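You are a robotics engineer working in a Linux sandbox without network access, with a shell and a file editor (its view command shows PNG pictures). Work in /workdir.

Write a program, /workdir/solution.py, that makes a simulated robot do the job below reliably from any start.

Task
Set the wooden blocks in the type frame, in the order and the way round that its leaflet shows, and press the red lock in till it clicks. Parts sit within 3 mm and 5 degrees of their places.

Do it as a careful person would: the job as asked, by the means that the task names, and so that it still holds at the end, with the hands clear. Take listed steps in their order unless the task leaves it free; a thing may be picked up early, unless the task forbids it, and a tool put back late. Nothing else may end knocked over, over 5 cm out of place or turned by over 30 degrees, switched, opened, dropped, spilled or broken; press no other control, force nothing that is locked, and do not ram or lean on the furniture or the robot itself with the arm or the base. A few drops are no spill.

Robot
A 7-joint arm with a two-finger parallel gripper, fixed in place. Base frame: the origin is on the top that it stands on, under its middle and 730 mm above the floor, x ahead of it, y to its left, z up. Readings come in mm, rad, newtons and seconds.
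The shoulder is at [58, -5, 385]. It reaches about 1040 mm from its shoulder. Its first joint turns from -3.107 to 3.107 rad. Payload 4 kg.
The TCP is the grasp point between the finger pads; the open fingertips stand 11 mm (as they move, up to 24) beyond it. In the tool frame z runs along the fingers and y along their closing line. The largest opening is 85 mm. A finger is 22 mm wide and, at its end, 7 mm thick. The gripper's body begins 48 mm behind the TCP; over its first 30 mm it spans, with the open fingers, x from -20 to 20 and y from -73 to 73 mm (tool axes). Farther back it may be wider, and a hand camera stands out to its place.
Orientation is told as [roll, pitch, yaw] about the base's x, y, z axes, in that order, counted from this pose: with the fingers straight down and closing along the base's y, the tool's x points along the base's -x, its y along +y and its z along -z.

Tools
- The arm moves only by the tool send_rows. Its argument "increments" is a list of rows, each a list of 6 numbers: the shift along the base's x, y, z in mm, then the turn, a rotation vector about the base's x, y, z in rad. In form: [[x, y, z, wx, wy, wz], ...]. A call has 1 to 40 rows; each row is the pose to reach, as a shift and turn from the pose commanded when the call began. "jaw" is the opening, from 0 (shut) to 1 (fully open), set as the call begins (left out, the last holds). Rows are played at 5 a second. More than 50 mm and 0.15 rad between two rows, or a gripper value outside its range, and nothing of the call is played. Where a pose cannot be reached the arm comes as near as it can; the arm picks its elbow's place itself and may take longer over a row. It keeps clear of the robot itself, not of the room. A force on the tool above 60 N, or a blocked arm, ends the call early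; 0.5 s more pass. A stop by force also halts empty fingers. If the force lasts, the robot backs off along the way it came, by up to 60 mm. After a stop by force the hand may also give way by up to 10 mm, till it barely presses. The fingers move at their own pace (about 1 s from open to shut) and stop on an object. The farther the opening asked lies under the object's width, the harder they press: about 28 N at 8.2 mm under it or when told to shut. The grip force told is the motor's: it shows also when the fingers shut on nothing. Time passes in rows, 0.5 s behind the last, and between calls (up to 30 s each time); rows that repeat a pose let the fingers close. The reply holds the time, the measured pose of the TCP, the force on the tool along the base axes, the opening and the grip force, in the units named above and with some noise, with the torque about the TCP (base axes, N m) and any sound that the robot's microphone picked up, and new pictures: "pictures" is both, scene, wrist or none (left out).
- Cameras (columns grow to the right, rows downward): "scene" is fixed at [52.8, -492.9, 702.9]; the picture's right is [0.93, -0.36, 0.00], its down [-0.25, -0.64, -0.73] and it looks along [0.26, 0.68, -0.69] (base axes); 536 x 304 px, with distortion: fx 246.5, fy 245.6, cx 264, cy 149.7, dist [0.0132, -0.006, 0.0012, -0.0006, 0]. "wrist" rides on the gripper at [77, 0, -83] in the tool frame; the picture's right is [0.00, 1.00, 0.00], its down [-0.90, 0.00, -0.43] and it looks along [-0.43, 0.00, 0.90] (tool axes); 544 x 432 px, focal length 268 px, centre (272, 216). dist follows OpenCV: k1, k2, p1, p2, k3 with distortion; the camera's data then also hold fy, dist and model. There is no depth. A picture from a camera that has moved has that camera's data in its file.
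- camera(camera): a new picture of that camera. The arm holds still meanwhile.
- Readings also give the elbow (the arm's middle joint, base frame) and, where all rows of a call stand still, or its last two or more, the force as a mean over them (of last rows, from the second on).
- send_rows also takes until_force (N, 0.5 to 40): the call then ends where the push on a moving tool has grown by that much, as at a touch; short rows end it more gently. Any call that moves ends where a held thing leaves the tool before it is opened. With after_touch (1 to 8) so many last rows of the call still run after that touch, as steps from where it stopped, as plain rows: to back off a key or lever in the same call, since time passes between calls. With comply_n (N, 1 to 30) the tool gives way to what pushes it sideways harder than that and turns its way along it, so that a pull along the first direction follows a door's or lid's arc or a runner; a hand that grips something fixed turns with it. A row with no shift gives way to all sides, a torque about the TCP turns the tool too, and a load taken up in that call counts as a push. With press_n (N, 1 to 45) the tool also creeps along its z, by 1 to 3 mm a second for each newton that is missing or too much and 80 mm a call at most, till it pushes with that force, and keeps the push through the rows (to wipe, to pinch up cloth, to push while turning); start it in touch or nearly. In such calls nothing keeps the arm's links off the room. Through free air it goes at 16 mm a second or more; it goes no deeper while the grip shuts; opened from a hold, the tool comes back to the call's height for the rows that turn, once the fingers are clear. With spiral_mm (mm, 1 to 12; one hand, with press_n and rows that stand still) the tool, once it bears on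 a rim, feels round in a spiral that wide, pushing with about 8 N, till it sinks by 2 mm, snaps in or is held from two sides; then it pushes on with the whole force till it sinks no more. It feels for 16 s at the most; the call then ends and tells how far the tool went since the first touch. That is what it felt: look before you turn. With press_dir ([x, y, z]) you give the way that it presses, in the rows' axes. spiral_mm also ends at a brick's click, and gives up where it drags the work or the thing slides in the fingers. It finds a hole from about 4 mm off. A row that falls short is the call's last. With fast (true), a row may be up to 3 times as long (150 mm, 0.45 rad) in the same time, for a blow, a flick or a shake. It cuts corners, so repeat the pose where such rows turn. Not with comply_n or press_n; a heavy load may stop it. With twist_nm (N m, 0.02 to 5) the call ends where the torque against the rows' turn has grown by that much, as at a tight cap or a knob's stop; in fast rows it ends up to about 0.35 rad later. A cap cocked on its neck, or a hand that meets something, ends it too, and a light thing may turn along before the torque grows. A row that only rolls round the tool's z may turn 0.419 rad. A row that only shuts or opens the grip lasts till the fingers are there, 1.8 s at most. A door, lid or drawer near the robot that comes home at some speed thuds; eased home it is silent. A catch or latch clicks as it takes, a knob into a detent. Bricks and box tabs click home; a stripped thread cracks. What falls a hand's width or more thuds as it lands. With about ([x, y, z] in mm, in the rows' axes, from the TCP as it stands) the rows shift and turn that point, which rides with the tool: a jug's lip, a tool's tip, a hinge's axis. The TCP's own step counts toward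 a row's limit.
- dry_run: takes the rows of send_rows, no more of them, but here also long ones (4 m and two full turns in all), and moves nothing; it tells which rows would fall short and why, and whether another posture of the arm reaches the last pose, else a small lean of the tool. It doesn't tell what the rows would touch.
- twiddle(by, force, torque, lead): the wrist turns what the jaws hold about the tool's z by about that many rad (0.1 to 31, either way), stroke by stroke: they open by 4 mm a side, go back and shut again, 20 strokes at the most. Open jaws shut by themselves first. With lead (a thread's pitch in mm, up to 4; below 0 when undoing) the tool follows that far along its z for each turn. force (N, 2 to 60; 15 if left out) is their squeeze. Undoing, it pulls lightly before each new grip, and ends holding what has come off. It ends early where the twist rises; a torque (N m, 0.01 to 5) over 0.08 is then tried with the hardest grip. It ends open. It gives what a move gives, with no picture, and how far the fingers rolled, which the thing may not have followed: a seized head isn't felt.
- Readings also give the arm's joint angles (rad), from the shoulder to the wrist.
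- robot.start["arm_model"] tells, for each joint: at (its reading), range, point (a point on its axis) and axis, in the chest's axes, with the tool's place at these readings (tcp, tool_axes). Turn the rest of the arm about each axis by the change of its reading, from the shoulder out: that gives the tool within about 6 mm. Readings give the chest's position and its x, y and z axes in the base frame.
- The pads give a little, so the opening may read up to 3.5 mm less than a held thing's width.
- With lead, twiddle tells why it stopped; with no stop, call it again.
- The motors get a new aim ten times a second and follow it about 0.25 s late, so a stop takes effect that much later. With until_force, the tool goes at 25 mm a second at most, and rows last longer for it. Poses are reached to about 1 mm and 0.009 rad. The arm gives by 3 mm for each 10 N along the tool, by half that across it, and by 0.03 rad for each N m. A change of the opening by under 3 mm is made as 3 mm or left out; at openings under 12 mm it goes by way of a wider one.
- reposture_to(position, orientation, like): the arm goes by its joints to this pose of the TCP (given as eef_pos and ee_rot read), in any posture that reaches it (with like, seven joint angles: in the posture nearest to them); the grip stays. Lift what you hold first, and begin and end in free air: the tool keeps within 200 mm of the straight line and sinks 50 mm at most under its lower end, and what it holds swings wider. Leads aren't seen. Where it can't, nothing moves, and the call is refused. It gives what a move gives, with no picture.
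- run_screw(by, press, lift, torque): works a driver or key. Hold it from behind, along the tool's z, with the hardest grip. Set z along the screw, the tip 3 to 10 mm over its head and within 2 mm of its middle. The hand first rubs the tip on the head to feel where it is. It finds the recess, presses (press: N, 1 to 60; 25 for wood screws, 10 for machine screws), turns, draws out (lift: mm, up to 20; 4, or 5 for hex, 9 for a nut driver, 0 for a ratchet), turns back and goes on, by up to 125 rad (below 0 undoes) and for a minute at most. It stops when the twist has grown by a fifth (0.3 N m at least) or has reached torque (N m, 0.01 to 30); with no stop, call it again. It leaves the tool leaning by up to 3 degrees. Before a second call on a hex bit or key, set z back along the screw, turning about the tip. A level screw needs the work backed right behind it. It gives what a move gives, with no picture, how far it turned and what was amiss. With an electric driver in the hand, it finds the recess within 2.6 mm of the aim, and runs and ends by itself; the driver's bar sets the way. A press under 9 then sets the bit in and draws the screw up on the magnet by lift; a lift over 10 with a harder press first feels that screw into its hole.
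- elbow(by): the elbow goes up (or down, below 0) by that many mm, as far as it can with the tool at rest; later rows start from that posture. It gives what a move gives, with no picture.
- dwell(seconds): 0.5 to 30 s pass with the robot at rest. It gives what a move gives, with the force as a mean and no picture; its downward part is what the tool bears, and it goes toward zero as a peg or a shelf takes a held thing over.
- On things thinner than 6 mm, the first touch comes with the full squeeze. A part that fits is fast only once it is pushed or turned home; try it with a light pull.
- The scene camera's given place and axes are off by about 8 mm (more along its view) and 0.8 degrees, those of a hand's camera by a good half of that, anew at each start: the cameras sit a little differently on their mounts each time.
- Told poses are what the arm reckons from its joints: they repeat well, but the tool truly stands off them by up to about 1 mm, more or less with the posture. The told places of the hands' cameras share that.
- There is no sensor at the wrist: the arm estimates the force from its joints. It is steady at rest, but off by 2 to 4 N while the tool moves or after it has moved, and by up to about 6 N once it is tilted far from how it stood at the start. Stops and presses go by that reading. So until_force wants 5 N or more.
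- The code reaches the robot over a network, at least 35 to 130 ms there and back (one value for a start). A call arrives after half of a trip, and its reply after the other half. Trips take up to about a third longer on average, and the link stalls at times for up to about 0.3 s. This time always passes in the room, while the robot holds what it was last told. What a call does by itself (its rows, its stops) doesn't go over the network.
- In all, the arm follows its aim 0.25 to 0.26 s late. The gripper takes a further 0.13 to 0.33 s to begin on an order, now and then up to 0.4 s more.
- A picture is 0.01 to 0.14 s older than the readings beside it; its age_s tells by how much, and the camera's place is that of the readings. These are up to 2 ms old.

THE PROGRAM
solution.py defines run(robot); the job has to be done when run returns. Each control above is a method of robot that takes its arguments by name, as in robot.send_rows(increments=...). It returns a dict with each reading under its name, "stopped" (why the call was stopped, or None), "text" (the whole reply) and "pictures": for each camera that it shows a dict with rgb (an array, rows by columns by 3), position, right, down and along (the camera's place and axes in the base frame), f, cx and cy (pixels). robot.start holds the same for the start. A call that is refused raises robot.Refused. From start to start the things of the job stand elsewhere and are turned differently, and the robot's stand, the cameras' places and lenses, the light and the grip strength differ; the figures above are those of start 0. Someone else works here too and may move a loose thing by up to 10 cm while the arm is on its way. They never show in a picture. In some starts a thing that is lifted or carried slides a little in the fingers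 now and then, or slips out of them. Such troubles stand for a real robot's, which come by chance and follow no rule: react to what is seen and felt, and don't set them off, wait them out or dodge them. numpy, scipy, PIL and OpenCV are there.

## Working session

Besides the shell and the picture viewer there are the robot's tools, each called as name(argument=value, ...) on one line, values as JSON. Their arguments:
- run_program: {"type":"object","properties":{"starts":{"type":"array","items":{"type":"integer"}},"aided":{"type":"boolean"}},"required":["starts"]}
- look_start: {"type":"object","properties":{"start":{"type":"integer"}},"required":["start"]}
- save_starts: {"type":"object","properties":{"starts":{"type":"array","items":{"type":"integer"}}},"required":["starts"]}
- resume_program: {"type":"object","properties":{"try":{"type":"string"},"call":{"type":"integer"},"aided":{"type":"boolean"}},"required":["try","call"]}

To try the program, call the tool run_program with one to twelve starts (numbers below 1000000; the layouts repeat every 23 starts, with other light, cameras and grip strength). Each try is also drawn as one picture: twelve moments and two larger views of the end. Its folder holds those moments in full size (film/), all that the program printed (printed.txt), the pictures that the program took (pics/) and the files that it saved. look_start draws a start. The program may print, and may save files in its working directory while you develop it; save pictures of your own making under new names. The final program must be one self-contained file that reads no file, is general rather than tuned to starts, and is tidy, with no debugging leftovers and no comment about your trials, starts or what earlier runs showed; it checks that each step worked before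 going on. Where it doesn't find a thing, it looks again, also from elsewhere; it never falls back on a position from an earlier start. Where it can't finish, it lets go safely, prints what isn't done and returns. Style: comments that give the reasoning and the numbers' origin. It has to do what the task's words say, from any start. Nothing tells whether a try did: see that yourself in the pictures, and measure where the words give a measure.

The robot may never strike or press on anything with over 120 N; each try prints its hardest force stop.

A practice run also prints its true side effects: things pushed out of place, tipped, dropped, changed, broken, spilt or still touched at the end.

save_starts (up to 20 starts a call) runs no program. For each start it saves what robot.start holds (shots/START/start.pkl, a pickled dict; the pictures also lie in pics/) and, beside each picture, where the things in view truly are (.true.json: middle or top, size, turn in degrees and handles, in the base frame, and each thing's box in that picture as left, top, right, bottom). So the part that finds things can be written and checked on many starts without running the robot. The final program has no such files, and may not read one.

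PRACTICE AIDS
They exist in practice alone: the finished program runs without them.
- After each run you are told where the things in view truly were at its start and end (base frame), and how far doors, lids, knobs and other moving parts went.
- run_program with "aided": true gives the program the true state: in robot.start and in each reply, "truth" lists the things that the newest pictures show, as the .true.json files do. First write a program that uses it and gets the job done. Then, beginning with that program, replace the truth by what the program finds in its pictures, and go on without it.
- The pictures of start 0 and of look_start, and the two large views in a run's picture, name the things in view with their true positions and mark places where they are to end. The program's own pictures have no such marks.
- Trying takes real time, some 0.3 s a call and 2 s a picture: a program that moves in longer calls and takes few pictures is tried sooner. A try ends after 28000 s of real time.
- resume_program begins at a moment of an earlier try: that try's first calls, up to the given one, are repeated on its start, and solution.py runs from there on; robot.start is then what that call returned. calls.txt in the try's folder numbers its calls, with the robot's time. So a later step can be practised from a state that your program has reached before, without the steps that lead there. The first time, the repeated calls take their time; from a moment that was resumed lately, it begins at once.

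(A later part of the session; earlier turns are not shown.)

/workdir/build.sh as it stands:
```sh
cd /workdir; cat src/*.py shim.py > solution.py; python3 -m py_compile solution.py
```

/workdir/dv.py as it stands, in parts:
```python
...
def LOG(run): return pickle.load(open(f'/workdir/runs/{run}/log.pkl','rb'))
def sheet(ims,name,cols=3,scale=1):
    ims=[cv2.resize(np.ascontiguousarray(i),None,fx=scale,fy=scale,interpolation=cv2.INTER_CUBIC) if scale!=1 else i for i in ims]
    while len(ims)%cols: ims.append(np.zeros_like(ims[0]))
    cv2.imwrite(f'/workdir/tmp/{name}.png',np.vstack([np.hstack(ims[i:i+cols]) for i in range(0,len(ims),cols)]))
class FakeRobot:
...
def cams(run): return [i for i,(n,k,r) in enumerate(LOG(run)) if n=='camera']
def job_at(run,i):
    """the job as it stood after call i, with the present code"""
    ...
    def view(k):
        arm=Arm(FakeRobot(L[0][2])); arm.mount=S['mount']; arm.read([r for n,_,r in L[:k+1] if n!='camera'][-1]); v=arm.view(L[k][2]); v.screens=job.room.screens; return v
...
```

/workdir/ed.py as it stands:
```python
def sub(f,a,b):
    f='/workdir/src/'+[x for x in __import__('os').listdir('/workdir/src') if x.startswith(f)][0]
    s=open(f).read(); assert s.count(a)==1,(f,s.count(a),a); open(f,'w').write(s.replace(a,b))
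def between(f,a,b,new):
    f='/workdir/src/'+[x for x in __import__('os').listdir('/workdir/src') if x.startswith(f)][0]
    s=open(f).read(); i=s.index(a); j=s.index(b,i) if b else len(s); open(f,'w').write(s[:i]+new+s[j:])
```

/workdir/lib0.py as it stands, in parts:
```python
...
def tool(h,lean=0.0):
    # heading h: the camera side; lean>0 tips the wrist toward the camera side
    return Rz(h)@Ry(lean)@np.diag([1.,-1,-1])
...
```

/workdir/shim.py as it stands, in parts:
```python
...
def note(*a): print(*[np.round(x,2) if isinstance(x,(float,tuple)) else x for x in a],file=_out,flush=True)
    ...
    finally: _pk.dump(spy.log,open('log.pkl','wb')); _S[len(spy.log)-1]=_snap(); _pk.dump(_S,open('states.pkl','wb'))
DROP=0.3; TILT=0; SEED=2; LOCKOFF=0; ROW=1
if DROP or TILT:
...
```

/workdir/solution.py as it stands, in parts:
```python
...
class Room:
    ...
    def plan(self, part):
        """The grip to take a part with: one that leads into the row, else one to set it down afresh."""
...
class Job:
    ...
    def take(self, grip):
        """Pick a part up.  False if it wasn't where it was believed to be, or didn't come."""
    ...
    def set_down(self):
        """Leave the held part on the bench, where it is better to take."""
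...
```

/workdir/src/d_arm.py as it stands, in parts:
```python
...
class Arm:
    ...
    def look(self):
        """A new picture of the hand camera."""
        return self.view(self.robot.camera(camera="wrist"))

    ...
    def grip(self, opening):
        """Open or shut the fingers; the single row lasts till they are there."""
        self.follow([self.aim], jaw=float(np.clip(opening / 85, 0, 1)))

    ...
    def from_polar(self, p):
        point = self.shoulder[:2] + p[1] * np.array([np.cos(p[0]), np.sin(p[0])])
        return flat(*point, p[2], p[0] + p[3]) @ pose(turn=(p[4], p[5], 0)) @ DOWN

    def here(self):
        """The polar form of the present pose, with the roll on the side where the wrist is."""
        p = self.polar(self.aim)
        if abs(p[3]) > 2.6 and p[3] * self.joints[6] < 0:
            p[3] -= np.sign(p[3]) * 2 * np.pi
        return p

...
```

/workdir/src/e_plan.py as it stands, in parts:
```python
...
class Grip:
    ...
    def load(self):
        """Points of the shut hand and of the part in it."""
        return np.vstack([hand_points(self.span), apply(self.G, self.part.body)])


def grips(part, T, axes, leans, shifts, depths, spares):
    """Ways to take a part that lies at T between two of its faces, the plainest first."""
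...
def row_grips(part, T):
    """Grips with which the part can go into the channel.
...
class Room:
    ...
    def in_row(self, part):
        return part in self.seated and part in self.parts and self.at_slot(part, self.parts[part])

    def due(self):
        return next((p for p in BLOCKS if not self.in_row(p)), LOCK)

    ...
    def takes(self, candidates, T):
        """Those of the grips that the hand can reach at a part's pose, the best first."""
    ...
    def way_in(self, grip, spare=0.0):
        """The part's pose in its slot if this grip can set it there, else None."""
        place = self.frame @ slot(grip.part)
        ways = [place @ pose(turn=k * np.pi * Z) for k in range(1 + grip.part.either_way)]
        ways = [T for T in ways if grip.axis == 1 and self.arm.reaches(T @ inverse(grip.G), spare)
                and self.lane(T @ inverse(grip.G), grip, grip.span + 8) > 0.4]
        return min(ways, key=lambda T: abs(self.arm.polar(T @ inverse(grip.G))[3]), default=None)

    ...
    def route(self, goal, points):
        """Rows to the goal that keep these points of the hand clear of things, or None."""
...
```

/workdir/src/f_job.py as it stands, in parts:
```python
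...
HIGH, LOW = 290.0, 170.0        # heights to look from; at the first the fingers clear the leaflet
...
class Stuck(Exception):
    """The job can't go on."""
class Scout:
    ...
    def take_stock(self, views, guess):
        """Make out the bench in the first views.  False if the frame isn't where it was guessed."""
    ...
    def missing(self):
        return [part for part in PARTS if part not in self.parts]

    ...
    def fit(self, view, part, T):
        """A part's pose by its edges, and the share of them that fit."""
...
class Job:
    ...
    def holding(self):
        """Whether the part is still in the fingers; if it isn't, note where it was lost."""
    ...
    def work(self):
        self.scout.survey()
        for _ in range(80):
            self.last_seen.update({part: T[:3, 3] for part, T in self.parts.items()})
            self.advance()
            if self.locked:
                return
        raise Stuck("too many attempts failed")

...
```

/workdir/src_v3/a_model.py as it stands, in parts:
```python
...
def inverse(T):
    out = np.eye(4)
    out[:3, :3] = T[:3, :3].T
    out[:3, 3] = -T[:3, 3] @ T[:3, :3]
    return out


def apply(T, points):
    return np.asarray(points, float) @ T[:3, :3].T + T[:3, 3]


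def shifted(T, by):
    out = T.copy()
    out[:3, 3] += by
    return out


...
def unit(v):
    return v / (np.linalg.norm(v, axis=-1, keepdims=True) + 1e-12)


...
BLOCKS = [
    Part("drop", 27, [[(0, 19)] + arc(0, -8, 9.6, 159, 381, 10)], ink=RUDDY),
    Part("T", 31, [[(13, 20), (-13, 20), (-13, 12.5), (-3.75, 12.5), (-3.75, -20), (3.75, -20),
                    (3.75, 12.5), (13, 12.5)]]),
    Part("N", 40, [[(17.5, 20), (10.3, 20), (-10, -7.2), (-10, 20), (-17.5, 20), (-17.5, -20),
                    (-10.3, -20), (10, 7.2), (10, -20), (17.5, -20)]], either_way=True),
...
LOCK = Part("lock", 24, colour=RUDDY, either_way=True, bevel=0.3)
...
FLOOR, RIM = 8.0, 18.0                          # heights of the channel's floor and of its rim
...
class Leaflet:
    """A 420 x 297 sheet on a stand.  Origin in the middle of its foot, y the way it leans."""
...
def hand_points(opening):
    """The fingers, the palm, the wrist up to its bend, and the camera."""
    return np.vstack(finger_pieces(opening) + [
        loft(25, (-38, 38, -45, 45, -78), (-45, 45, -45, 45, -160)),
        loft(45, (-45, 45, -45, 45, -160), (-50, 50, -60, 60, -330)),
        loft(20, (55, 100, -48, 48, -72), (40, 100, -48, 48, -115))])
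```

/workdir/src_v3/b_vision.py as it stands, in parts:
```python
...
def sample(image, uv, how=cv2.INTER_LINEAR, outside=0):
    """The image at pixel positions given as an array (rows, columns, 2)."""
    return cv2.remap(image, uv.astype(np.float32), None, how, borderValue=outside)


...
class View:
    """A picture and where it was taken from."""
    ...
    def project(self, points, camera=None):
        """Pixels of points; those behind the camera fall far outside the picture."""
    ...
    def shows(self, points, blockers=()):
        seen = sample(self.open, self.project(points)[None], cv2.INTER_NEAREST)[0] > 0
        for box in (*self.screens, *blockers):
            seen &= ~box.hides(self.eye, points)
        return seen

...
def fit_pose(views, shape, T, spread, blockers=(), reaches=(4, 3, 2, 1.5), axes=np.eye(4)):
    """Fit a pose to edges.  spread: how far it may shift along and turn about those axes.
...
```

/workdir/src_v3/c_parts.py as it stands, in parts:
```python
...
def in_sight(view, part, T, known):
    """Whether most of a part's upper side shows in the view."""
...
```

View /workdir/runs/020_start72/film.png

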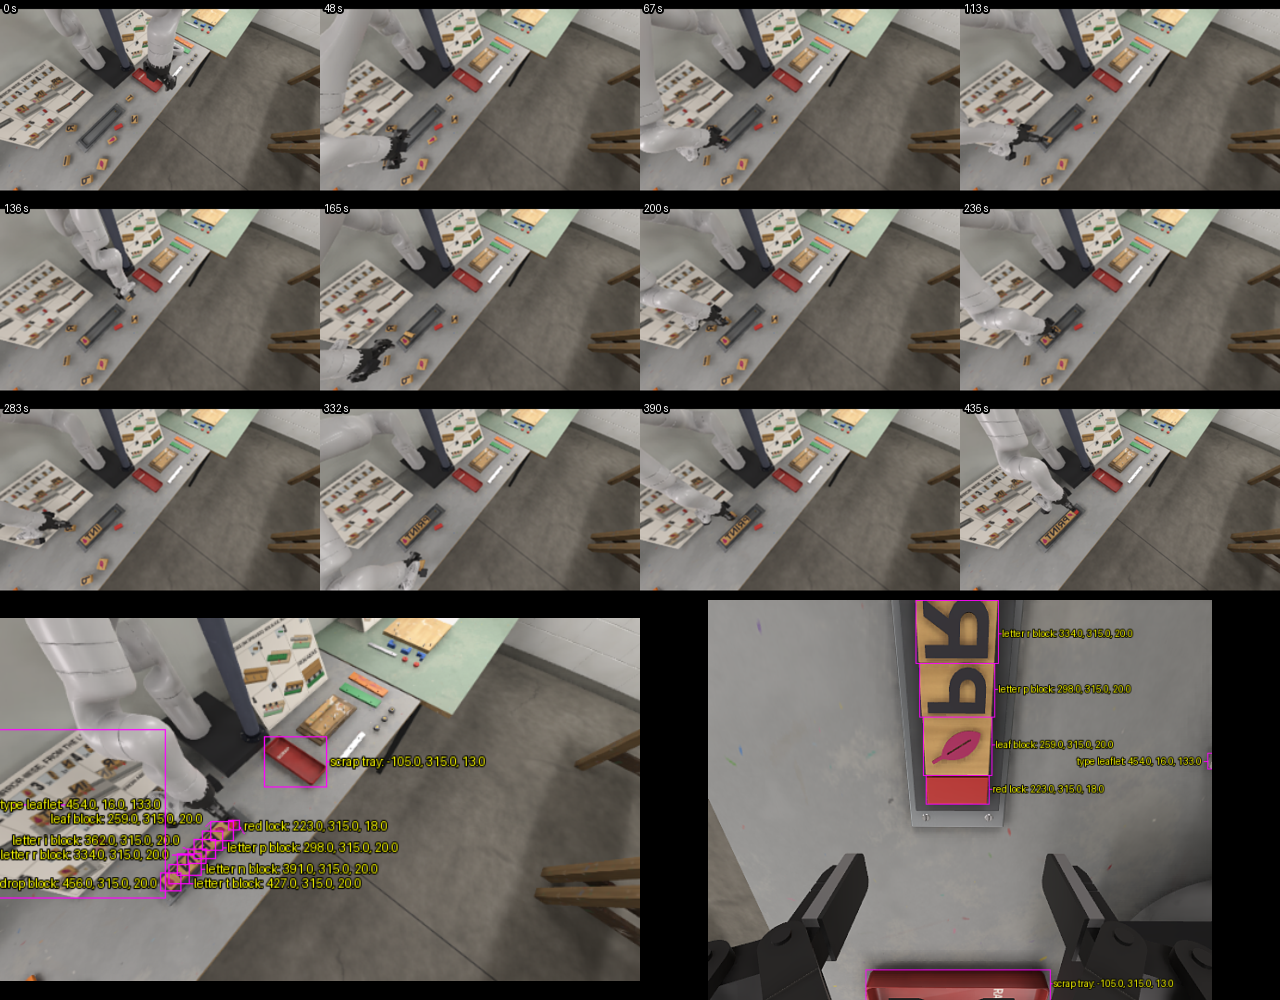

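```bash
cd /workdir && ls runs/020_start72 runs/020_start72/film | head -40; ls runs/020_start72/pics | head; ls shots; cat shots/0/pics/000_scene.true.json | python3 -c "
import json,sys
d=json.load(sys.stdin)
for t in (d if isinstance(d,list) else d.get('things',d)): print(t)
" | cut -c1-400 | head -14
```

```text
runs/020_start72:
calls.txt
film
film.png
log.pkl
notes.txt
pics
printed.txt
solution.py
states.pkl

runs/020_start72/film:
00_0s.png
01_48s.png
02_67s.png
03_113s.png
04_136s.png
05_165s.png
06_200s.png
07_236s.png
08_283s.png
09_332s.png
10_390s.png
11_435s.png
000_scene.json
000_scene.png
000_wrist.json
000_wrist.png
004_wrist.json
004_wrist.png
006_wrist.json
006_wrist.png
009_wrist.json
009_wrist.png
0
1
10
11
2
3
4
5
6
7
8
9
{'name': 'drop block', 'centre': [492.0, 72.0, 12.0], 'size': [27.0, 50.0, 23.0], 'yaw': 168.0, 'tilt': 0, 'foot_top_z': [0.0, 23.0], 'box': [309, 154, 319, 167]}
{'name': 'letter t block', 'centre': [320.0, 199.0, 12.0], 'size': [31.0, 50.0, 23.0], 'yaw': -72.0, 'tilt': 0, 'foot_top_z': [0.0, 23.0], 'box': [254, 145, 269, 157]}
{'name': 'letter n block', 'centre': [662.0, 216.0, 12.0], 'size': [40.0, 50.0, 23.0], 'yaw': -72.0, 'tilt': 0, 'foot_top_z': [0.0, 23.0], 'box': [323, 124, 338, 136]}
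{'name': 'letter i block', 'centre': [174.0, -27.0, 12.0], 'size': [19.0, 50.0, 23.0], 'yaw': 149.0, 'tilt': 0, 'foot_top_z': [0.0, 23.0], 'box': [241, 197, 250, 213]}
{'name': 'letter r block', 'centre': [612.0, 288.0, 12.0], 'size': [37.0, 50.0, 23.0], 'yaw': -18.0, 'tilt': 0, 'foot_top_z': [0.0, 23.0], 'box': [308, 119, 319, 129]}
{'name': 'letter p block', 'centre': [302.0, -189.0, 12.0], 'size': [34.0, 50.0, 23.0], 'yaw': -27.0, 'tilt': 0, 'foot_top_z': [0.0, 23.0], 'box': [297, 225, 309, 244]}
{'name': 'leaf block', 'centre': [342.0, -25.0, 12.0], 'size': [44.0, 50.0, 23.0], 'yaw': -105.0, 'tilt': 0, 'foot_top_z': [0.0, 23.0], 'box': [283, 182, 299, 197]}
{'name': 'red lock', 'centre': [396.0, 66.0, 10.0], 'size': [24.0, 50.0, 21.0], 'yaw': -51.0, 'tilt': 0, 'foot_top_z': [0.0, 21.0], 'box': [287, 161, 298, 175]}
{'name': 'blue ink', 'centre': [120.0, -283.0, 14.0], 'size': [50.0, 50.0, 28.0], 'yaw': 65.0, 'tilt': 0, 'foot_top_z': [0.0, 28.0], 'box': [247, 277, 267, 302]}
{'name': 'green tape', 'centre': [46.0, -230.0, 10.0], 'size': [52.0, 52.0, 19.0], 'yaw': 45.0, 'tilt': 0, 'foot_top_z': [0.0, 19.0], 'box': [213, 270, 234, 294]}
```

```bash
cd /workdir && export OMP_NUM_THREADS=1 OPENBLAS_NUM_THREADS=1 && cat dv.py | head -60; ls tmp | tr '\n' ' ' | cut -c1-1200
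```

```text
import pickle,glob,sys,time
import numpy as np, cv2
np.set_printoptions(precision=2,suppress=True,linewidth=200)
for f in sorted(glob.glob('/workdir/src/*.py')): exec(compile(open(f).read(),f,'exec'),globals())
def LOG(run): return pickle.load(open(f'/workdir/runs/{run}/log.pkl','rb'))
def sheet(ims,name,cols=3,scale=1):
    ims=[cv2.resize(np.ascontiguousarray(i),None,fx=scale,fy=scale,interpolation=cv2.INTER_CUBIC) if scale!=1 else i for i in ims]
    while len(ims)%cols: ims.append(np.zeros_like(ims[0]))
    cv2.imwrite(f'/workdir/tmp/{name}.png',np.vstack([np.hstack(ims[i:i+cols]) for i in range(0,len(ims),cols)]))
class FakeRobot:
    def __init__(s,start): s.start=start
def views_of(L,mount=np.eye(4)):
    arm=Arm(FakeRobot(L[0][2])); out=[]
    for n,k,r in L[1:]:
        if 'eef_pos' in r: arm.read(r)
        if n=='camera' and 'wrist' in r['pictures']:
            p=dict(r['pictures']['wrist']); p['position']=p['position']-arm.offset
            v=View(p,mount,arm.tool,arm.opening); v.tool=arm.tool.copy(); v.truth=r.get('truth'); v.opening=arm.opening; out.append(v)
    return out
NAMES={'drop block':'drop','letter t block':'T','letter n block':'N','letter i block':'I','letter r block':'R','letter p block':'P','leaf block':'leaf','red lock':'lock'}
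BY={p.name:p for p in PARTS}
def truths(L):
    out={}
    for n,k,r in L:
        for t in r.get('truth') or []:
            out.setdefault(NAMES.get(t['name'],t['name']),t)
    return out
def tpose(t): return flat(t['centre'][0],t['centre'][1],BODY/2,np.radians(t['yaw']))
def draw(v,items,scale=1):
    im=cv2.resize(v.rgb[:,:,::-1].astype(np.uint8),None,fx=scale,fy=scale,interpolation=cv2.INTER_CUBIC)
    for shape,T,col in items:
        p=shape.edges(apply(inverse(T),v.eye))[0]
        for u in v.project(apply(T,p)):
            u=(u+0.5)*scale-0.5
            if abs(u).max()<5000: cv2.circle(im,tuple(int(round(a*16)) for a in u),8,col,-1,cv2.LINE_AA,4)
    return im
def note(*a): print(*a)
def pics(run,idx,name='a',cols=3,scale=1):
    L=LOG(run); sheet([L[i][2]['pictures']['wrist']['rgb'][:,:,::-1] for i in idx],name,cols,scale)
def cams(run): return [i for i,(n,k,r) in enumerate(LOG(run)) if n=='camera']
def job_at(run,i):
    """the job as it stood after call i, with the present code"""
    L=LOG(run); S=pickle.load(open(f'/workdir/runs/{run}/states.pkl','rb'))[i]
    job=Job(FakeRobot(L[0][2])); job.arm.read([r for n,k,r in L[:i+1] if n!='camera'][-1]); job.arm.aim=S['aim']; job.arm.mount=S['mount']
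    job.room.furnish(S['frame'],S['leaflet']); job.parts.update({BY[n]:T for n,T in S['parts'].items()})
    job.room.seated={p for p,T in job.parts.items() if job.room.at_slot(p,T)}
    if S['held']: job.held=Grip(BY[S['held'][0]],S['held'][1])
    job.L=L
    def view(k):
        arm=Arm(FakeRobot(L[0][2])); arm.mount=S['mount']; arm.read([r for n,_,r in L[:k+1] if n!='camera'][-1]); v=arm.view(L[k][2]); v.screens=job.room.screens; return v
    job.view=view
    return job
a.png b.png cal.pkl cal0.pkl cal1.pkl cal10.pkl cal11.pkl cal2.pkl cal3.pkl cal4.pkl cal5.pkl cal6.pkl cal7.pkl cal8.pkl cal9.pkl e1.py job.py l0.png l1.png l10.png l2.png l3.png l4.png l5.png l6.png l7.png l8.png l9.png o1 o2 rp26.txt rp28.txt rp30.txt rp32.txt scenes.png sight0.pkl sight2.pkl sight6.pkl up.png wrists.png 
```

```bash
cd /workdir && export OMP_NUM_THREADS=1 OPENBLAS_NUM_THREADS=1 && cat > t21.py <<'EOF'
from dv import *
import os
# best rectified picture of the leaflet over many logged views
best=[]
for run in sorted(os.listdir('runs')):
    if not run.startswith('019'): continue
    L=LOG(run); cs=cams(run); j=job_at(run,cs[6])
    T=j.room.leaflet@Leaflet.SLOPE
    for c in cs:
        if 'wrist' not in L[c][2]['pictures']: continue
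        v=j.view(c); v.screens=[]
        pts=apply(T,[(x,y,0) for x in np.linspace(-200,200,9) for y in np.linspace(10,290,7)])
        s=v.shows(pts); d=np.linalg.norm(pts-v.eye,axis=1); cosv=np.abs(unit(v.eye-pts)@T[:3,2])
        best.append((float((s*cosv/d**2).sum()),run,c))
best.sort(reverse=True); print(best[:4])
ims=[]
for _,run,c in best[:2]:
    j=job_at(run,cams(run)[6]); v=j.view(c); T=j.room.leaflet@Leaflet.SLOPE
    xs,ys=np.arange(-210,210,0.4),np.arange(297,0,-0.4)
    grid=np.stack(np.broadcast_arrays(xs[None,:],ys[:,None],0.0),-1)
    ims.append(np.clip(sample(v.rgb,v.project(apply(T,grid)),cv2.INTER_CUBIC),0,255).astype(np.uint8)[:,:,::-1])
sheet(ims,'a',1)
EOF
python3 t21.py
```

```text
[(0.0002122656053904968, '019_start53', 3), (0.00020006065545439576, '019_start53', 28), (0.00019787495772450862, '019_start53', 7), (0.00019279245535342197, '019_start54', 86)]
```

View /workdir/tmp/a.png

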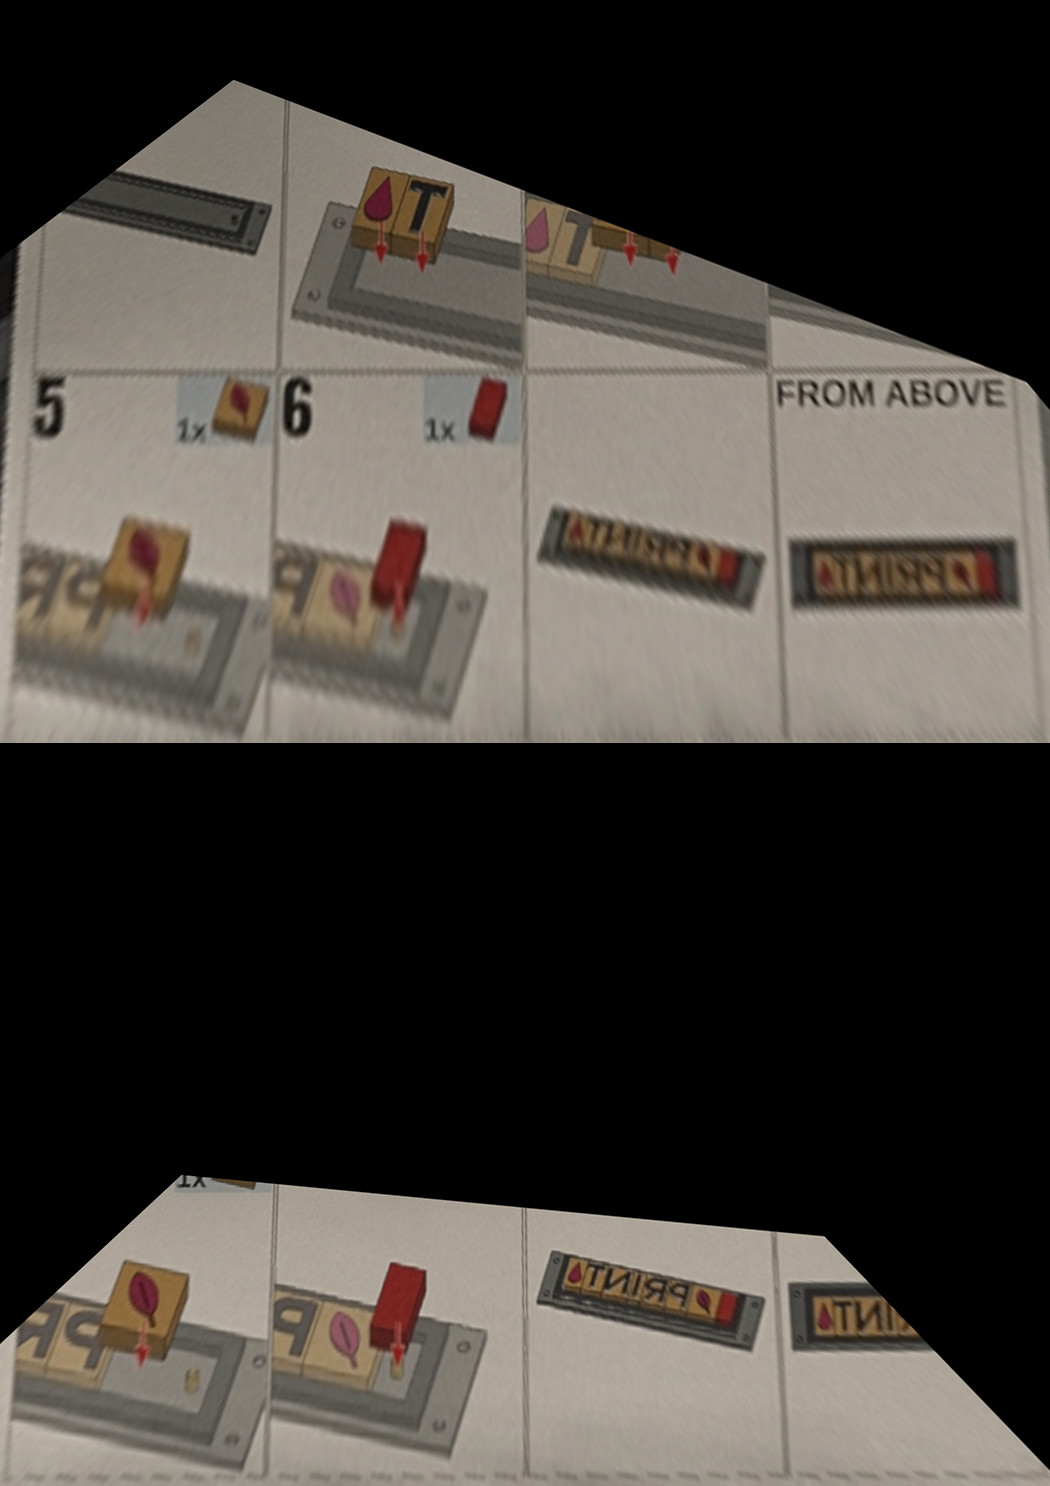

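```bash
cd /workdir && grep -h "^fit_all" runs/019*/notes.txt runs/020*/notes.txt runs/018*/notes.txt | awk '{print $2}' | tr '\n' ' '; echo; grep -h "^stock" runs/019*/notes.txt runs/020*/notes.txt | tr '\n' ';'; echo; grep -n "note(" src/*.py | cut -c1-90; awk 'length>105{print FILENAME":"FNR": "length}' src/*.py | tr '\n' ' '; python3 -c "import pyflakes" ; grep -h "^pressed" runs/019*/notes.txt | tr '\n' ';'
```

```text
0.95 0.95 0.96 0.97 0.95 0.97 0.97 0.96 0.97 0.97 0.97 0.97 0.95 0.96 0.96 0.96 0.97 0.97 0.96 0.97 0.95 0.95 0.95 0.96 0.96 0.96 0.97 0.97 0.96 0.97 0.97 0.98 0.95 0.94 0.96 0.96 
stock 8 18 0.9 1.0 0.0;stock 8 21 0.91 1.0 0.0;stock 8 19 0.94 1.0 0.0;stock 8 20 0.95 0.0 1.0;stock 8 21 0.94 1.0 0.0;stock 8 21 0.92 1.0 0.0;stock 8 18 0.89 1.0 0.0;stock 7 18 0.92 1.0 0.0;stock 8 18 0.96 0.0 1.0;stock 8 19 0.91 0.0 1.0;stock 8 21 0.9 1.0 0.0;stock 8 17 0.89 1.0 0.0;stock 8 19 0.94 1.0 0.0;stock 7 18 0.95 1.0 0.0;stock 7 17 0.95 1.0 0.0;
src/e_plan.py:258:                note('UNWOUND', arm.joints)
src/f_job.py:93:        note('stock', len(parts), len(alone), support, right, left)
src/f_job.py:114:        note('fit_all', support, self.arm.mount[:3, 3], turn_of(self.arm.
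src/f_job.py:142:        note('fit', part.name, ['%.2f' % f[1] for f in fits], T[:3, 3], n
src/f_job.py:155:                note('   FORGET', part.name, score, support)
src/f_job.py:163:                note('   FOUND', part.name)
src/f_job.py:171:                    note('   FOUND in row', part.name)
src/f_job.py:180:        note('recognise', [(p.name, round(m[0], 2)) for m, p in rated[:3]
src/f_job.py:183:            note('   MISTAKEN', part.name)
src/f_job.py:206:            note('EXAMINE', point, len(views), part.name, merit, T[:3, 3]
src/f_job.py:251:            note('LOST', self.held.part.name)
src/f_job.py:274:        note('TAKE', part.name, 'axis', grip.axis, 'cost %.1f' % grip.cos
src/f_job.py:322:        note('in hand %.2f' % best[1], (best[0] - tool @ grip.G)[:3, 3], 
src/f_job.py:337:        note('SET DOWN', grip.part.name, place[:3, 3], place[2, :3])
src/f_job.py:358:        note('frame %.2f' % support, (inverse(room.frame) @ frame)[:3, 3]
src/f_job.py:376:            note('down', where())
src/f_job.py:379:                note('spiral', where())
src/f_job.py:386:                    note('down', across, where())
src/f_job.py:389:                note('slid', where())
src/f_job.py:412:            note('pressed', arm.tool[2, 3] - home[2, 3], arm.reply.get('h
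src/e_plan.py:81: 109 src/e_plan.py:123: 106 src/e_plan.py:180: 106 src/e_plan.py:182: 106 src/e_plan.py:191: 106 src/e_plan.py:199: 109 src/e_plan.py:250: 107 src/f_job.py:114: 181 src/f_job.py:142: 212 src/f_job.py:175: 106 src/f_job.py:320: 108 src/f_job.py:322: 121 src/f_job.py:358: 118 src/f_job.py:468: 109 pressed -0.6 snap;pressed -0.3 snap;pressed -0.6 snap;pressed -0.6 snap;pressed -0.4 snap;pressed -0.3 snap;pressed -0.4 snap;pressed -0.3 snap;pressed -0.4 snap;pressed -0.4 snap;pressed -0.5 snap;pressed -0.4 snap;Traceback (most recent call last):
  File "<string>", line 1, in <module>
    import pyflakes
ModuleNotFoundError: No module named 'pyflakes'
```

```bash
cd /workdir && cat > tmp/e2.py <<'EOF'
import sys; sys.path.insert(0,'/workdir')
from ed import sub, between
between('f','''            if self.take_stock(views, guess):
''','''    def take_stock(''','''            if self.take_stock(views, guess) and self.refine(views):
                return
            self.parts.clear()
            pictures = views + [View(self.robot.camera(camera="scene")["pictures"]["scene"])]
        raise Stuck("the type frame was not found")

    def refine(self, views):
        """Two nearer views from opposite sides pin down the camera's height and the frame."""
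        frame = self.room.frame
        points = np.array([apply(frame, (x, 0, RIM)) for x in (-150, -75, 0, 75, 150)]
                          + [T[:3, 3] for T in self.parts.values()])
        weights = np.r_[np.full(5, 3.0), np.ones(len(self.parts))]
        near = [self.look_at(frame, points, weights, [roll], [LOW]) for roll in self.rolls(1.7, -1.7)]
        return self.fit_all(views + near, frame, (2, 1.5, 1.5))

''')
sub('f','''            for roll in np.copysign(1, arm.here()[3]) * np.array([1.7, 0, -1.7]):
''','''            for roll in self.rolls(1.7, 0, -1.7):
''')
sub('f','''                 for roll in np.copysign(1, self.arm.here()[3]) * np.array([2.0, 0, -2.0])]
''','''                 for roll in self.rolls(2.0, 0, -2.0)]
''')
sub('f','''    def look_at(self, frame,''','''    def rolls(self, *rolls):
        """These rolls of the hand or their opposites, whichever begin on the side where it is."""
        return np.copysign(1, self.arm.here()[3]) * np.array(rolls)

    def look_at(self, frame,''')
sub('f','''        self.fit_all(views, frame, (2, 1.5))
        return True

    def fit_all(self, views, frame, reaches):
''','''        return self.fit_all(views, frame, (2, 1.5))

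    def fit_all(self, views, frame, reaches):
        """Fit camera, frame and parts together.  True if it holds: then nine edge points in ten fit."""
''')
sub('f','''[p.name for p in self.missing()])
''','''[p.name for p in self.missing()])
        return support > 0.7
''')
sub('f','''    def update(self, view):
''','''    def can_judge(self, view, part):
        """Whether a known part is in sight, and so near that a pixel spans about a millimetre."""
        T = self.parts[part]
        return np.linalg.norm(T[:3, 3] - view.eye) < 300 and in_sight(view, part, T, self.parts)

    def update(self, view):
''')
sub('f','''            if np.linalg.norm(T[:3, 3] - view.eye) > 300 or not in_sight(view, part, T, self.parts):
''','''            if not self.can_judge(view, part):
''')
sub('f','''    def recognise(self, view, part):
        """Make sure from near which part lies upright where this one is believed, and which way round."""
''','''    def proofread(self):
        """Look over the whole row once more, as it can't be mended once the lock is in."""
        unseen = BLOCKS
        for _ in range(3):
            if unseen and self.room.due() is LOCK:
                points = np.array([self.parts[p][:3, 3] for p in unseen])
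                view = self.look_at(self.room.frame, points, 1, (-2, -1, 0, 1, 2), [LOW - 40])
                unseen = [p for p in unseen if not self.can_judge(view, p)]
                note('PROOFREAD unseen', [p.name for p in unseen])
                self.update(view)

    def recognise(self, view, part):
        """Make sure from near which part lies where this one is believed, and which way round."""
''')
sub('f','''            self.scout.update(self.scout.look())
        elif self.holding():
''','''            self.scout.update(self.scout.look())
            if part is BLOCKS[-1]:
                self.scout.proofread()
        elif self.holding():
''')
sub('f','''            self.locked = "snap" in arm.reply["text"] or arm.tool[2, 3] < home[2, 3] + 0.8
''','''            # Till then it stands a good millimetre higher, should the click not be heard.
            self.locked = "snap" in arm.reply["text"] or -2 < arm.tool[2, 3] - home[2, 3] < 0.3
''')
sub('f','''                fits = [fit_pose([view], grip.part, shifted(tool @ grip.G, -s * Z), spread) for s in slides]
''','''                fits = [fit_pose([view], grip.part, shifted(tool @ grip.G, -slide * Z), spread)
                        for slide in slides]
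''')
sub('f','''        loose = [part.name for part in BLOCKS if not job.room.in_row(part)]
        print(f"Not done: {why}.  The lock is not pressed in; blocks not set: {', '.join(loose) or 'none'}.")
''','''        loose = ", ".join(part.name for part in BLOCKS if not job.room.in_row(part))
        print(f"Not done: {why}.  The lock is not pressed in; blocks not set: {loose or 'none'}.")
''')
sub('e','''    return grips(part, T, (1,), np.arange(-0.36, 0.4, 0.12), (0, -2.5, 2.5, -5, 5, -9, 9), (-1, -4), (14, 8))
''','''    return grips(part, T, axes=(1,), leans=np.arange(-0.36, 0.4, 0.12),
                 shifts=(0, -2.5, 2.5, -5, 5, -9, 9), depths=(-1, -4), spares=(14, 8))
''')
sub('e','''        candidates = grips(part, T, (0, 1), leans, (0, -4, 4, -8, 8, -12, 12, -18, 18),
                           (7, 4, -1, -5, -12), (14, 7))
''','''        candidates = grips(part, T, axes=(0, 1), leans=leans, shifts=(0, -4, 4, -8, 8, -12, 12, -18, 18),
                           depths=(7, 4, -1, -5, -12), spares=(14, 7))
''')
sub('e','''        # The part may come to sit in the fingers up to 0.03 rad otherwise than planned.
        return next((g for g in self.takes(row_grips(part, T), T) if self.way_in(g, 0.03) is not None), None)
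''','''        able = self.takes(row_grips(part, T), T)
        # The part may come to sit in the fingers up to 0.03 rad otherwise than planned.
        return next((grip for grip in able if self.way_in(grip, spare=0.03) is not None), None)
''')
sub('e','''        spots = [arm.from_polar([bearing, 280, 140, roll, 0, 0]) for bearing in np.linspace(-1.5, 1.2, 10)]
''','''        bearings = np.linspace(-1.5, 1.2, 10)
        spots = [arm.from_polar([bearing, 280, 140, roll, 0, 0]) for bearing in bearings]
''')
EOF
python3 tmp/e2.py && sed -i 's/^DROP=0.3; TILT=0; SEED=2; LOCKOFF=0; ROW=1/DROP=0; TILT=0; SEED=2; LOCKOFF=0; ROW=0/' shim.py && sh build.sh && grep -h -B3 -A2 "^pressed" runs/019_start46/notes.txt | cut -c1-220; grep -h "^pressed" runs/*/notes.txt | sort | uniq -c | sort -rn | head -20
```

```text
   #181 t=343 1 {'jaw': 0.0} [418.6, 185.2, 75.1] F [0.2, 1.9, -0.2] w 0.0 
   #182 t=344 1  [419.5, 185.4, 65.0] F [0.7, 1.2, 1.0] w 0.0 
   #183 t=350 26 {'until_force': 30} [419.4, 185.4, 52.4] F [-0.8, 0.2, 1.3] w 0.0 ['heard: snap', "stopped in row 26: the force on the tool changed by as much as was asked; the commanded pose now lies on the row's line,
pressed -0.6 snap
   #184 t=351 3  [419.3, 186.1, 83.3] F [0.6, 1.2, -0.6] w 0.0 
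   #185 t=352 1 {'jaw': 0.75} [419.2, 186.0, 82.9] F [0.4, 1.3, -0.5] w 63.7 
      9 pressed -0.4 snap
      5 pressed -0.3 snap
      4 pressed -0.6 snap
      3 pressed -0.7 snap
      3 pressed -0.5 snap
      1 pressed [-0.71 -0.08 -0.21]
      1 pressed [-0.13  0.13 -0.11]
      1 pressed [ 1.01 -0.21  0.1 ]
      1 pressed 0.02 snap
      1 pressed -0.49 snap
      1 pressed -0.2 snap
      1 pressed -0.19 snap
```

```bash
cd /workdir && python3 - <<'EOF'
import sys; sys.path.insert(0,'/workdir')
from ed import sub
sub('f','''-2 < arm.tool[2, 3] - home[2, 3] < 0.3''','''-3 < arm.tool[2, 3] - home[2, 3] < 0.8''')
EOF
cat >> shim.py <<'EOF'
STEAL=1
if STEAL:
    _adv=Job.advance; _st=[]
    def _a(s):
        if not _st and s.room.due() is BLOCKS[-1] and int(abs(s.scout.first_tool[:3,3].sum()*10))%1==0:
            _st.append(1); p=BLOCKS[1]; T=s.parts[p]; note('STEAL')
            if s.take(s.room.plan(p)):
                s.set_down(); s.parts[p]=T; s.room.seated.add(p); s.last_seen[p]=T[:3,3]
        return _adv(s)
    Job.advance=_a
EOF
sh build.sh && sed -i 's/for _ in range(80):/for _ in range(36):/' solution.py
```

```text
(no output)
```

run_program(starts=[69,74], aided=true)

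```text
start 69: the program ran to its end; ended at 578 s after 353 calls; force stops 0; side effects: none; picture: runs/021_start69/film.png
truly, at the start (base frame, mm): drop block middle [492.0, 72.0, 12.0], turned 168.0 degrees; letter t block middle [320.0, 199.0, 12.0], turned -72.0 degrees; letter n block middle [662.0, 216.0, 12.0], turned -72.0 degrees; letter i block middle [174.0, -27.0, 12.0], turned 149.0 degrees; letter r block middle [612.0, 288.0, 12.0], turned -18.0 degrees; letter p block middle [302.0, -189.0, 12.0], turned -27.0 degrees; leaf block middle [342.0, -25.0, 12.0], turned -105.0 degrees; red lock middle [396.0, 66.0, 10.0], turned -51.0 degrees; type leaflet middle [230.0, 339.0, 133.0], turned 56.0 degrees; scrap tray middle [650.0, 417.0, 13.0], turned 45.0 degrees
truly, at the end (base frame, mm): drop block middle [254.0, 21.0, 20.0], turned 45.0 degrees; letter t block middle [275.0, 41.0, 20.0], turned 45.0 degrees; letter n block middle [300.0, 67.0, 20.0], turned 45.0 degrees; letter i block middle [321.0, 87.0, 20.0], turned 45.0 degrees; letter r block middle [340.0, 108.0, 20.0], turned 45.0 degrees; letter p block middle [366.0, 133.0, 20.0], turned 45.0 degrees; leaf block middle [393.0, 161.0, 20.0], turned 45.0 degrees; red lock middle [419.0, 185.0, 18.0], turned 45.0 degrees; type leaflet middle [230.0, 339.0, 133.0], turned 56.0 degrees; scrap tray middle [650.0, 417.0, 13.0], turned 45.0 degrees
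truly, parts that move: kit box inner wall turns from 90 (shut) to 0 (open) degrees: 0 at the start, 0 to 0 on the way, 0 at the end; kit box wall top turns from 90 (shut) to 0 (open) degrees: -0 at the start, -0 to -0 on the way, -0 at the end; kit box left front ear turns from 90 (shut) to 0 (open) degrees: -0 at the start, -0 to -0 on the way, -0 at the end

start 74: the program ran to its end; ended at 563 s after 324 calls; force stops 0; side effects: none; picture: runs/021_start74/film.png
truly, at the start (base frame, mm): drop block middle [703.0, 283.0, 12.0], turned -144.0 degrees; letter t block middle [390.0, 351.0, 12.0], turned -73.0 degrees; letter n block middle [426.0, 98.0, 12.0], turned -47.0 degrees; letter i block middle [197.0, 95.0, 12.0], turned -102.0 degrees; letter r block middle [582.0, 105.0, 12.0], turned -136.0 degrees; letter p block middle [505.0, 90.0, 12.0], turned 47.0 degrees; leaf block middle [247.0, 184.0, 12.0], turned -111.0 degrees; red lock middle [619.0, 347.0, 10.0], turned -138.0 degrees; type leaflet middle [204.0, 465.0, 133.0], turned 40.0 degrees
truly, at the end (base frame, mm): drop block middle [289.0, 56.0, 20.0], turned 45.0 degrees; letter t block middle [310.0, 77.0, 20.0], turned 45.0 degrees; letter n block middle [335.0, 102.0, 20.0], turned 45.0 degrees; letter i block middle [356.0, 123.0, 20.0], turned -135.0 degrees; letter r block middle [375.0, 143.0, 20.0], turned 45.0 degrees; letter p block middle [401.0, 168.0, 20.0], turned 45.0 degrees; leaf block middle [429.0, 195.0, 20.0], turned 45.0 degrees; red lock middle [454.0, 221.0, 18.0], turned -135.0 degrees; type leaflet middle [204.0, 465.0, 133.0], turned 40.0 degrees; scrap tray middle [686.0, 453.0, 13.0], turned 45.0 degrees
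```

```bash
cd /workdir && export OMP_NUM_THREADS=1 OPENBLAS_NUM_THREADS=1 && python3 rep.py 021_start69 021_start74 | grep -v "SET DOWN" | cut -c1-90; cat runs/021_start*/printed.txt; grep -h -A8 "^PROOFREAD" runs/021*/notes.txt | grep "^fit" | cut -c1-20 | tr '\n' ';'
```

```text
== 021_start69
11 TAKE drop axis 1 cost 14.4 <true [492  72  12] y168 t0>
26 TAKE T axis 1 cost 7.1 <true [320 199  12] y-72 t0>
32 LOST T
36  FOUND T <true [322 199  12] y-70 t0>
36 TAKE T axis 1 cost 7.1 <true [322 199  12] y-70 t0>
51 TAKE N axis 1 cost 2.7 <true [662 216  12] y-72 t0>
59 in hand 0.95 [ 1.1 -0.05 -5.75] [-0.09 0. -0.07]
66 TAKE I axis 1 cost 7.8 <true [174 -27  12] y149 t0>
77 TAKE I axis 1 cost 1.6 <true [ 322 -110   12] y45 t0>
79 UNWOUND [-0.297, 0.499, 0.009, 2.393, -0.012, 0.244, -1.983]
94 TAKE R axis 1 cost 0.3 <true [612 288  12] y-18 t0>
102 in hand 0.98 [-0.14 -0.85 -4.15] [ 0.06 -0.05 -0. ]
109 TAKE P axis 1 cost 0.3 <true [ 302 -189   12] y-27 t0>
120 down 0 [ 5.74 -0.01 2.09]
124 STEAL
124 TAKE T axis 1 cost 3.7 <true [275  41  20] y45 t0>
135 TAKE leaf axis 1 cost 0.3 <true [342 -25  12] y-105 t0>
137 UNWOUND [-0.3, 0.499, 0.003, 2.388, 0.0, 0.253, 1.382]
144 LOST leaf
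148  FOUND leaf <true [356  -3  12] y-84 t0>
148 TAKE leaf axis 1 cost 0.3 <true [356  -3  12] y-84 t0>
159 down 0 [5.43 0.22 2.6 ]
165 PROOFREAD unseen ['leaf']
165  FORGET T 1 0.42 <true [ 321 -110   12] y45 t0>
165  FOUND T <true [ 321 -110   12] y45 t0>
165 TAKE leaf axis 1 cost 6.3 <true [393 160  20] y45 t0>
176 TAKE P axis 1 cost 6.3 <true [365 132  20] y45 t0>
187 TAKE R axis 1 cost 6.3 <true [340 106  20] y45 t0>
198 TAKE I axis 1 cost 4.3 <true [319  86  20] y45 t0>
209 TAKE N axis 0 cost 0.9 <true [298  65  20] y45 t0>
220 TAKE T axis 1 cost 7.1 <true [ 321 -110   12] y45 t0>
235 TAKE N axis 1 cost 2.7 <true [379 286  12] y45 t0>
242 LOST N
252 EXAMINE [379.68 216.55 10.5 ] 3 N 0.81 [373.59 214.99 20.2 ] [-0. -0.52 0.85] -1.83 <t
252 TAKE N axis 1 cost 2.7 <true [373 215  22] y44 t30>
267 TAKE I axis 1 cost 1.6 <true [405 -81  12] y45 t0>
282 TAKE R axis 1 cost 0.3 <true [364 -11  12] y45 t0>
297 TAKE P axis 1 cost 0.3 <true [448  18  12] y45 t0>
312 TAKE leaf axis 1 cost 0.3 <true [477 102  12] y45 t0>
329 PROOFREAD unseen ['leaf']
   (x2)
333 TAKE lock axis 1 cost 0.3 <true [396  66  10] y-51 t0>
344 down [0.31 0.11 1.4 ]
349 pressed -0.5 snap
== 021_start74
11 TAKE drop axis 1 cost -2.1 <true [703 283  12] y-144 t0>
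22 TAKE drop axis 1 cost 2.7 <true [626 252  12] y90 t0>
37 TAKE T axis 1 cost 0.3 <true [390 351  12] y-73 t0>
52 TAKE N axis 1 cost 0.3 <true [426  98  12] y-47 t0>
60 in hand 0.92 [ 0.39 0.04 -4.04] [ 0.12 -0.12 -0.01]
67 TAKE I axis 1 cost 18.4 <true [197  95  12] y-102 t0>
82 TAKE R axis 1 cost -2.1 <true [582 105  12] y-136 t0>
93 TAKE R axis 1 cost 0.3 <true [598 109  12] y90 t0>
104 down 0 [6.4 0.36 4.09]
108 TAKE P axis 1 cost 0.3 <true [505  90  12] y47 t0>
123 STEAL
123 TAKE T axis 1 cost 6.3 <true [310  77  20] y45 t0>
134 TAKE leaf axis 1 cost -2.1 <true [247 184  12] y-111 t0>
143 LOST leaf
147  FORGET T 1 0.43 <true [386  10  12] y45 t0>
147  FOUND leaf <true [272 208  12] y90 t0>
149  FOUND T <true [386  10  12] y45 t0>
149 TAKE P axis 1 cost 6.3 <true [401 168  20] y45 t0>
160 TAKE R axis 1 cost 6.3 <true [376 142  20] y45 t0>
167 LOST R
169 TAKE I axis 1 cost 4.3 <true [356 122  20] y-135 t0>
171  FOUND R <true [356 244  12] y9 t0>
180 TAKE N axis 0 cost -2.1 <true [334 101  20] y45 t0>
191 TAKE T axis 1 cost 0.3 <true [386  10  12] y45 t0>
206 TAKE N axis 1 cost 0.3 <true [343 -61  12] y45 t0>
221 TAKE I axis 1 cost 1.6 <true [471  11  12] y-135 t0>
236 TAKE R axis 1 cost 0.3 <true [356 244  12] y9 t0>
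251 TAKE P axis 1 cost 0.3 <true [470  96  12] y45 t0>
266 TAKE leaf axis 1 cost 0.3 <true [272 208  12] y90 t0>
273 LOST leaf
283 EXAMINE [357.74 219.2 10.5 ] 3 leaf 0.86 [362.28 218.31 18.78] [ 0.01 -0.38 0.92] -0.7
283 TAKE leaf axis 1 cost 0.5 <true [362 218  20] y43 t23>
300 PROOFREAD unseen ['N', 'leaf']
   (x2)
304 TAKE lock axis 1 cost 0.3 <true [619 347  10] y-138 t0>
315 down [0.22 0.57 1.4 ]
320 pressed -0.9 snap
fit lock ['1.00', '0;fit drop ['1.00'] [2;fit N ['0.97'] [299.;fit I ['1.00'] [320.;fit R ['1.00'] [340.;fit P ['0.94'] [365.;fit T ['0.42'] [274.;fit lock ['1.00', '0;fit drop ['1.00'] [2;fit T ['1.00'] [274.;fit N ['0.97'] [299.;fit I ['1.00'] [320.;fit R ['0.99'] [340.;fit P ['0.99'] [366.;fit lock ['1.00', '0;fit drop ['0.99'] [2;fit T ['0.96'] [275.;fit I ['0.99'] [321.;fit R ['0.99'] [341.;fit P ['1.00'] [366.;fit lock ['1.00', '0;fit drop ['0.99'] [2;fit T ['0.99'] [275.;fit I ['0.98'] [321.;fit R ['1.00'] [341.;fit P ['1.00'] [366.;fit drop ['0.89'] [2;fit T ['0.88'] [309.;fit I ['0.96'] [355.;fit R ['0.93'] [374.;fit P ['0.94'] [400.;fit drop ['0.94'] [2;fit T ['0.86'] [309.;fit I ['0.94'] [355.;fit R ['0.96'] [375.;fit P ['0.97'] [400.;fit drop ['0.88'] [2;fit T ['0.85'] [309.;fit I ['0.94'] [355.;fit R ['0.92'] [374.;fit P ['0.89'] [400.;
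```

```bash
cd /workdir && python3 - <<'EOF'
import sys; sys.path.insert(0,'/workdir')
from ed import sub
sub('f','''points = np.array([self.parts[p][:3, 3] for p in unseen])''','''points = np.vstack([apply(self.parts[p], p.corners) for p in unseen])''')
EOF
sed -i 's/^STEAL=1/STEAL=0/' shim.py && sh build.sh
cat > t22.py <<'EOF'
from dv import *
import os
# how many looks the proofreading takes, on the logged end states
for run in sorted(os.listdir('runs')):
    if not run.startswith('019'): continue
    L=LOG(run); j=job_at(run,len(L)-1); j.parts.pop(LOCK,None); s=j.scout; out=[]
    def go(tool,o):
        ok=j.room.route(tool,hand_points(o)) is not None
        if ok: j.arm.aim=j.arm.tool=tool
        return ok
    def look():
        v=copy.copy(s.first_view); v.screens=j.room.screens; v.pose=j.arm.tool@inverse(s.first_tool)@s.first_view.pose; return v
    j.room.go=go; s.look=look; s.update=lambda v:None
    note=lambda *a: out.append(a[1])
    t=time.time(); s.proofread(); print(run,out,'%.1f'%(time.time()-t))
EOF
OMP_NUM_THREADS=1 python3 t22.py
```

```text
PROOFREAD unseen []
019_start46 [] 0.3
PROOFREAD unseen []
019_start47 [] 0.3
PROOFREAD unseen []
019_start48 [] 0.3
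PROOFREAD unseen []
019_start49 [] 0.3
PROOFREAD unseen []
019_start50 [] 0.2
PROOFREAD unseen []
019_start51 [] 0.3
PROOFREAD unseen []
019_start52 [] 0.3
PROOFREAD unseen []
019_start53 [] 0.3
PROOFREAD unseen []
019_start54 [] 0.3
PROOFREAD unseen []
019_start55 [] 0.3
PROOFREAD unseen []
019_start56 [] 0.2
PROOFREAD unseen []
019_start57 [] 0.3
```

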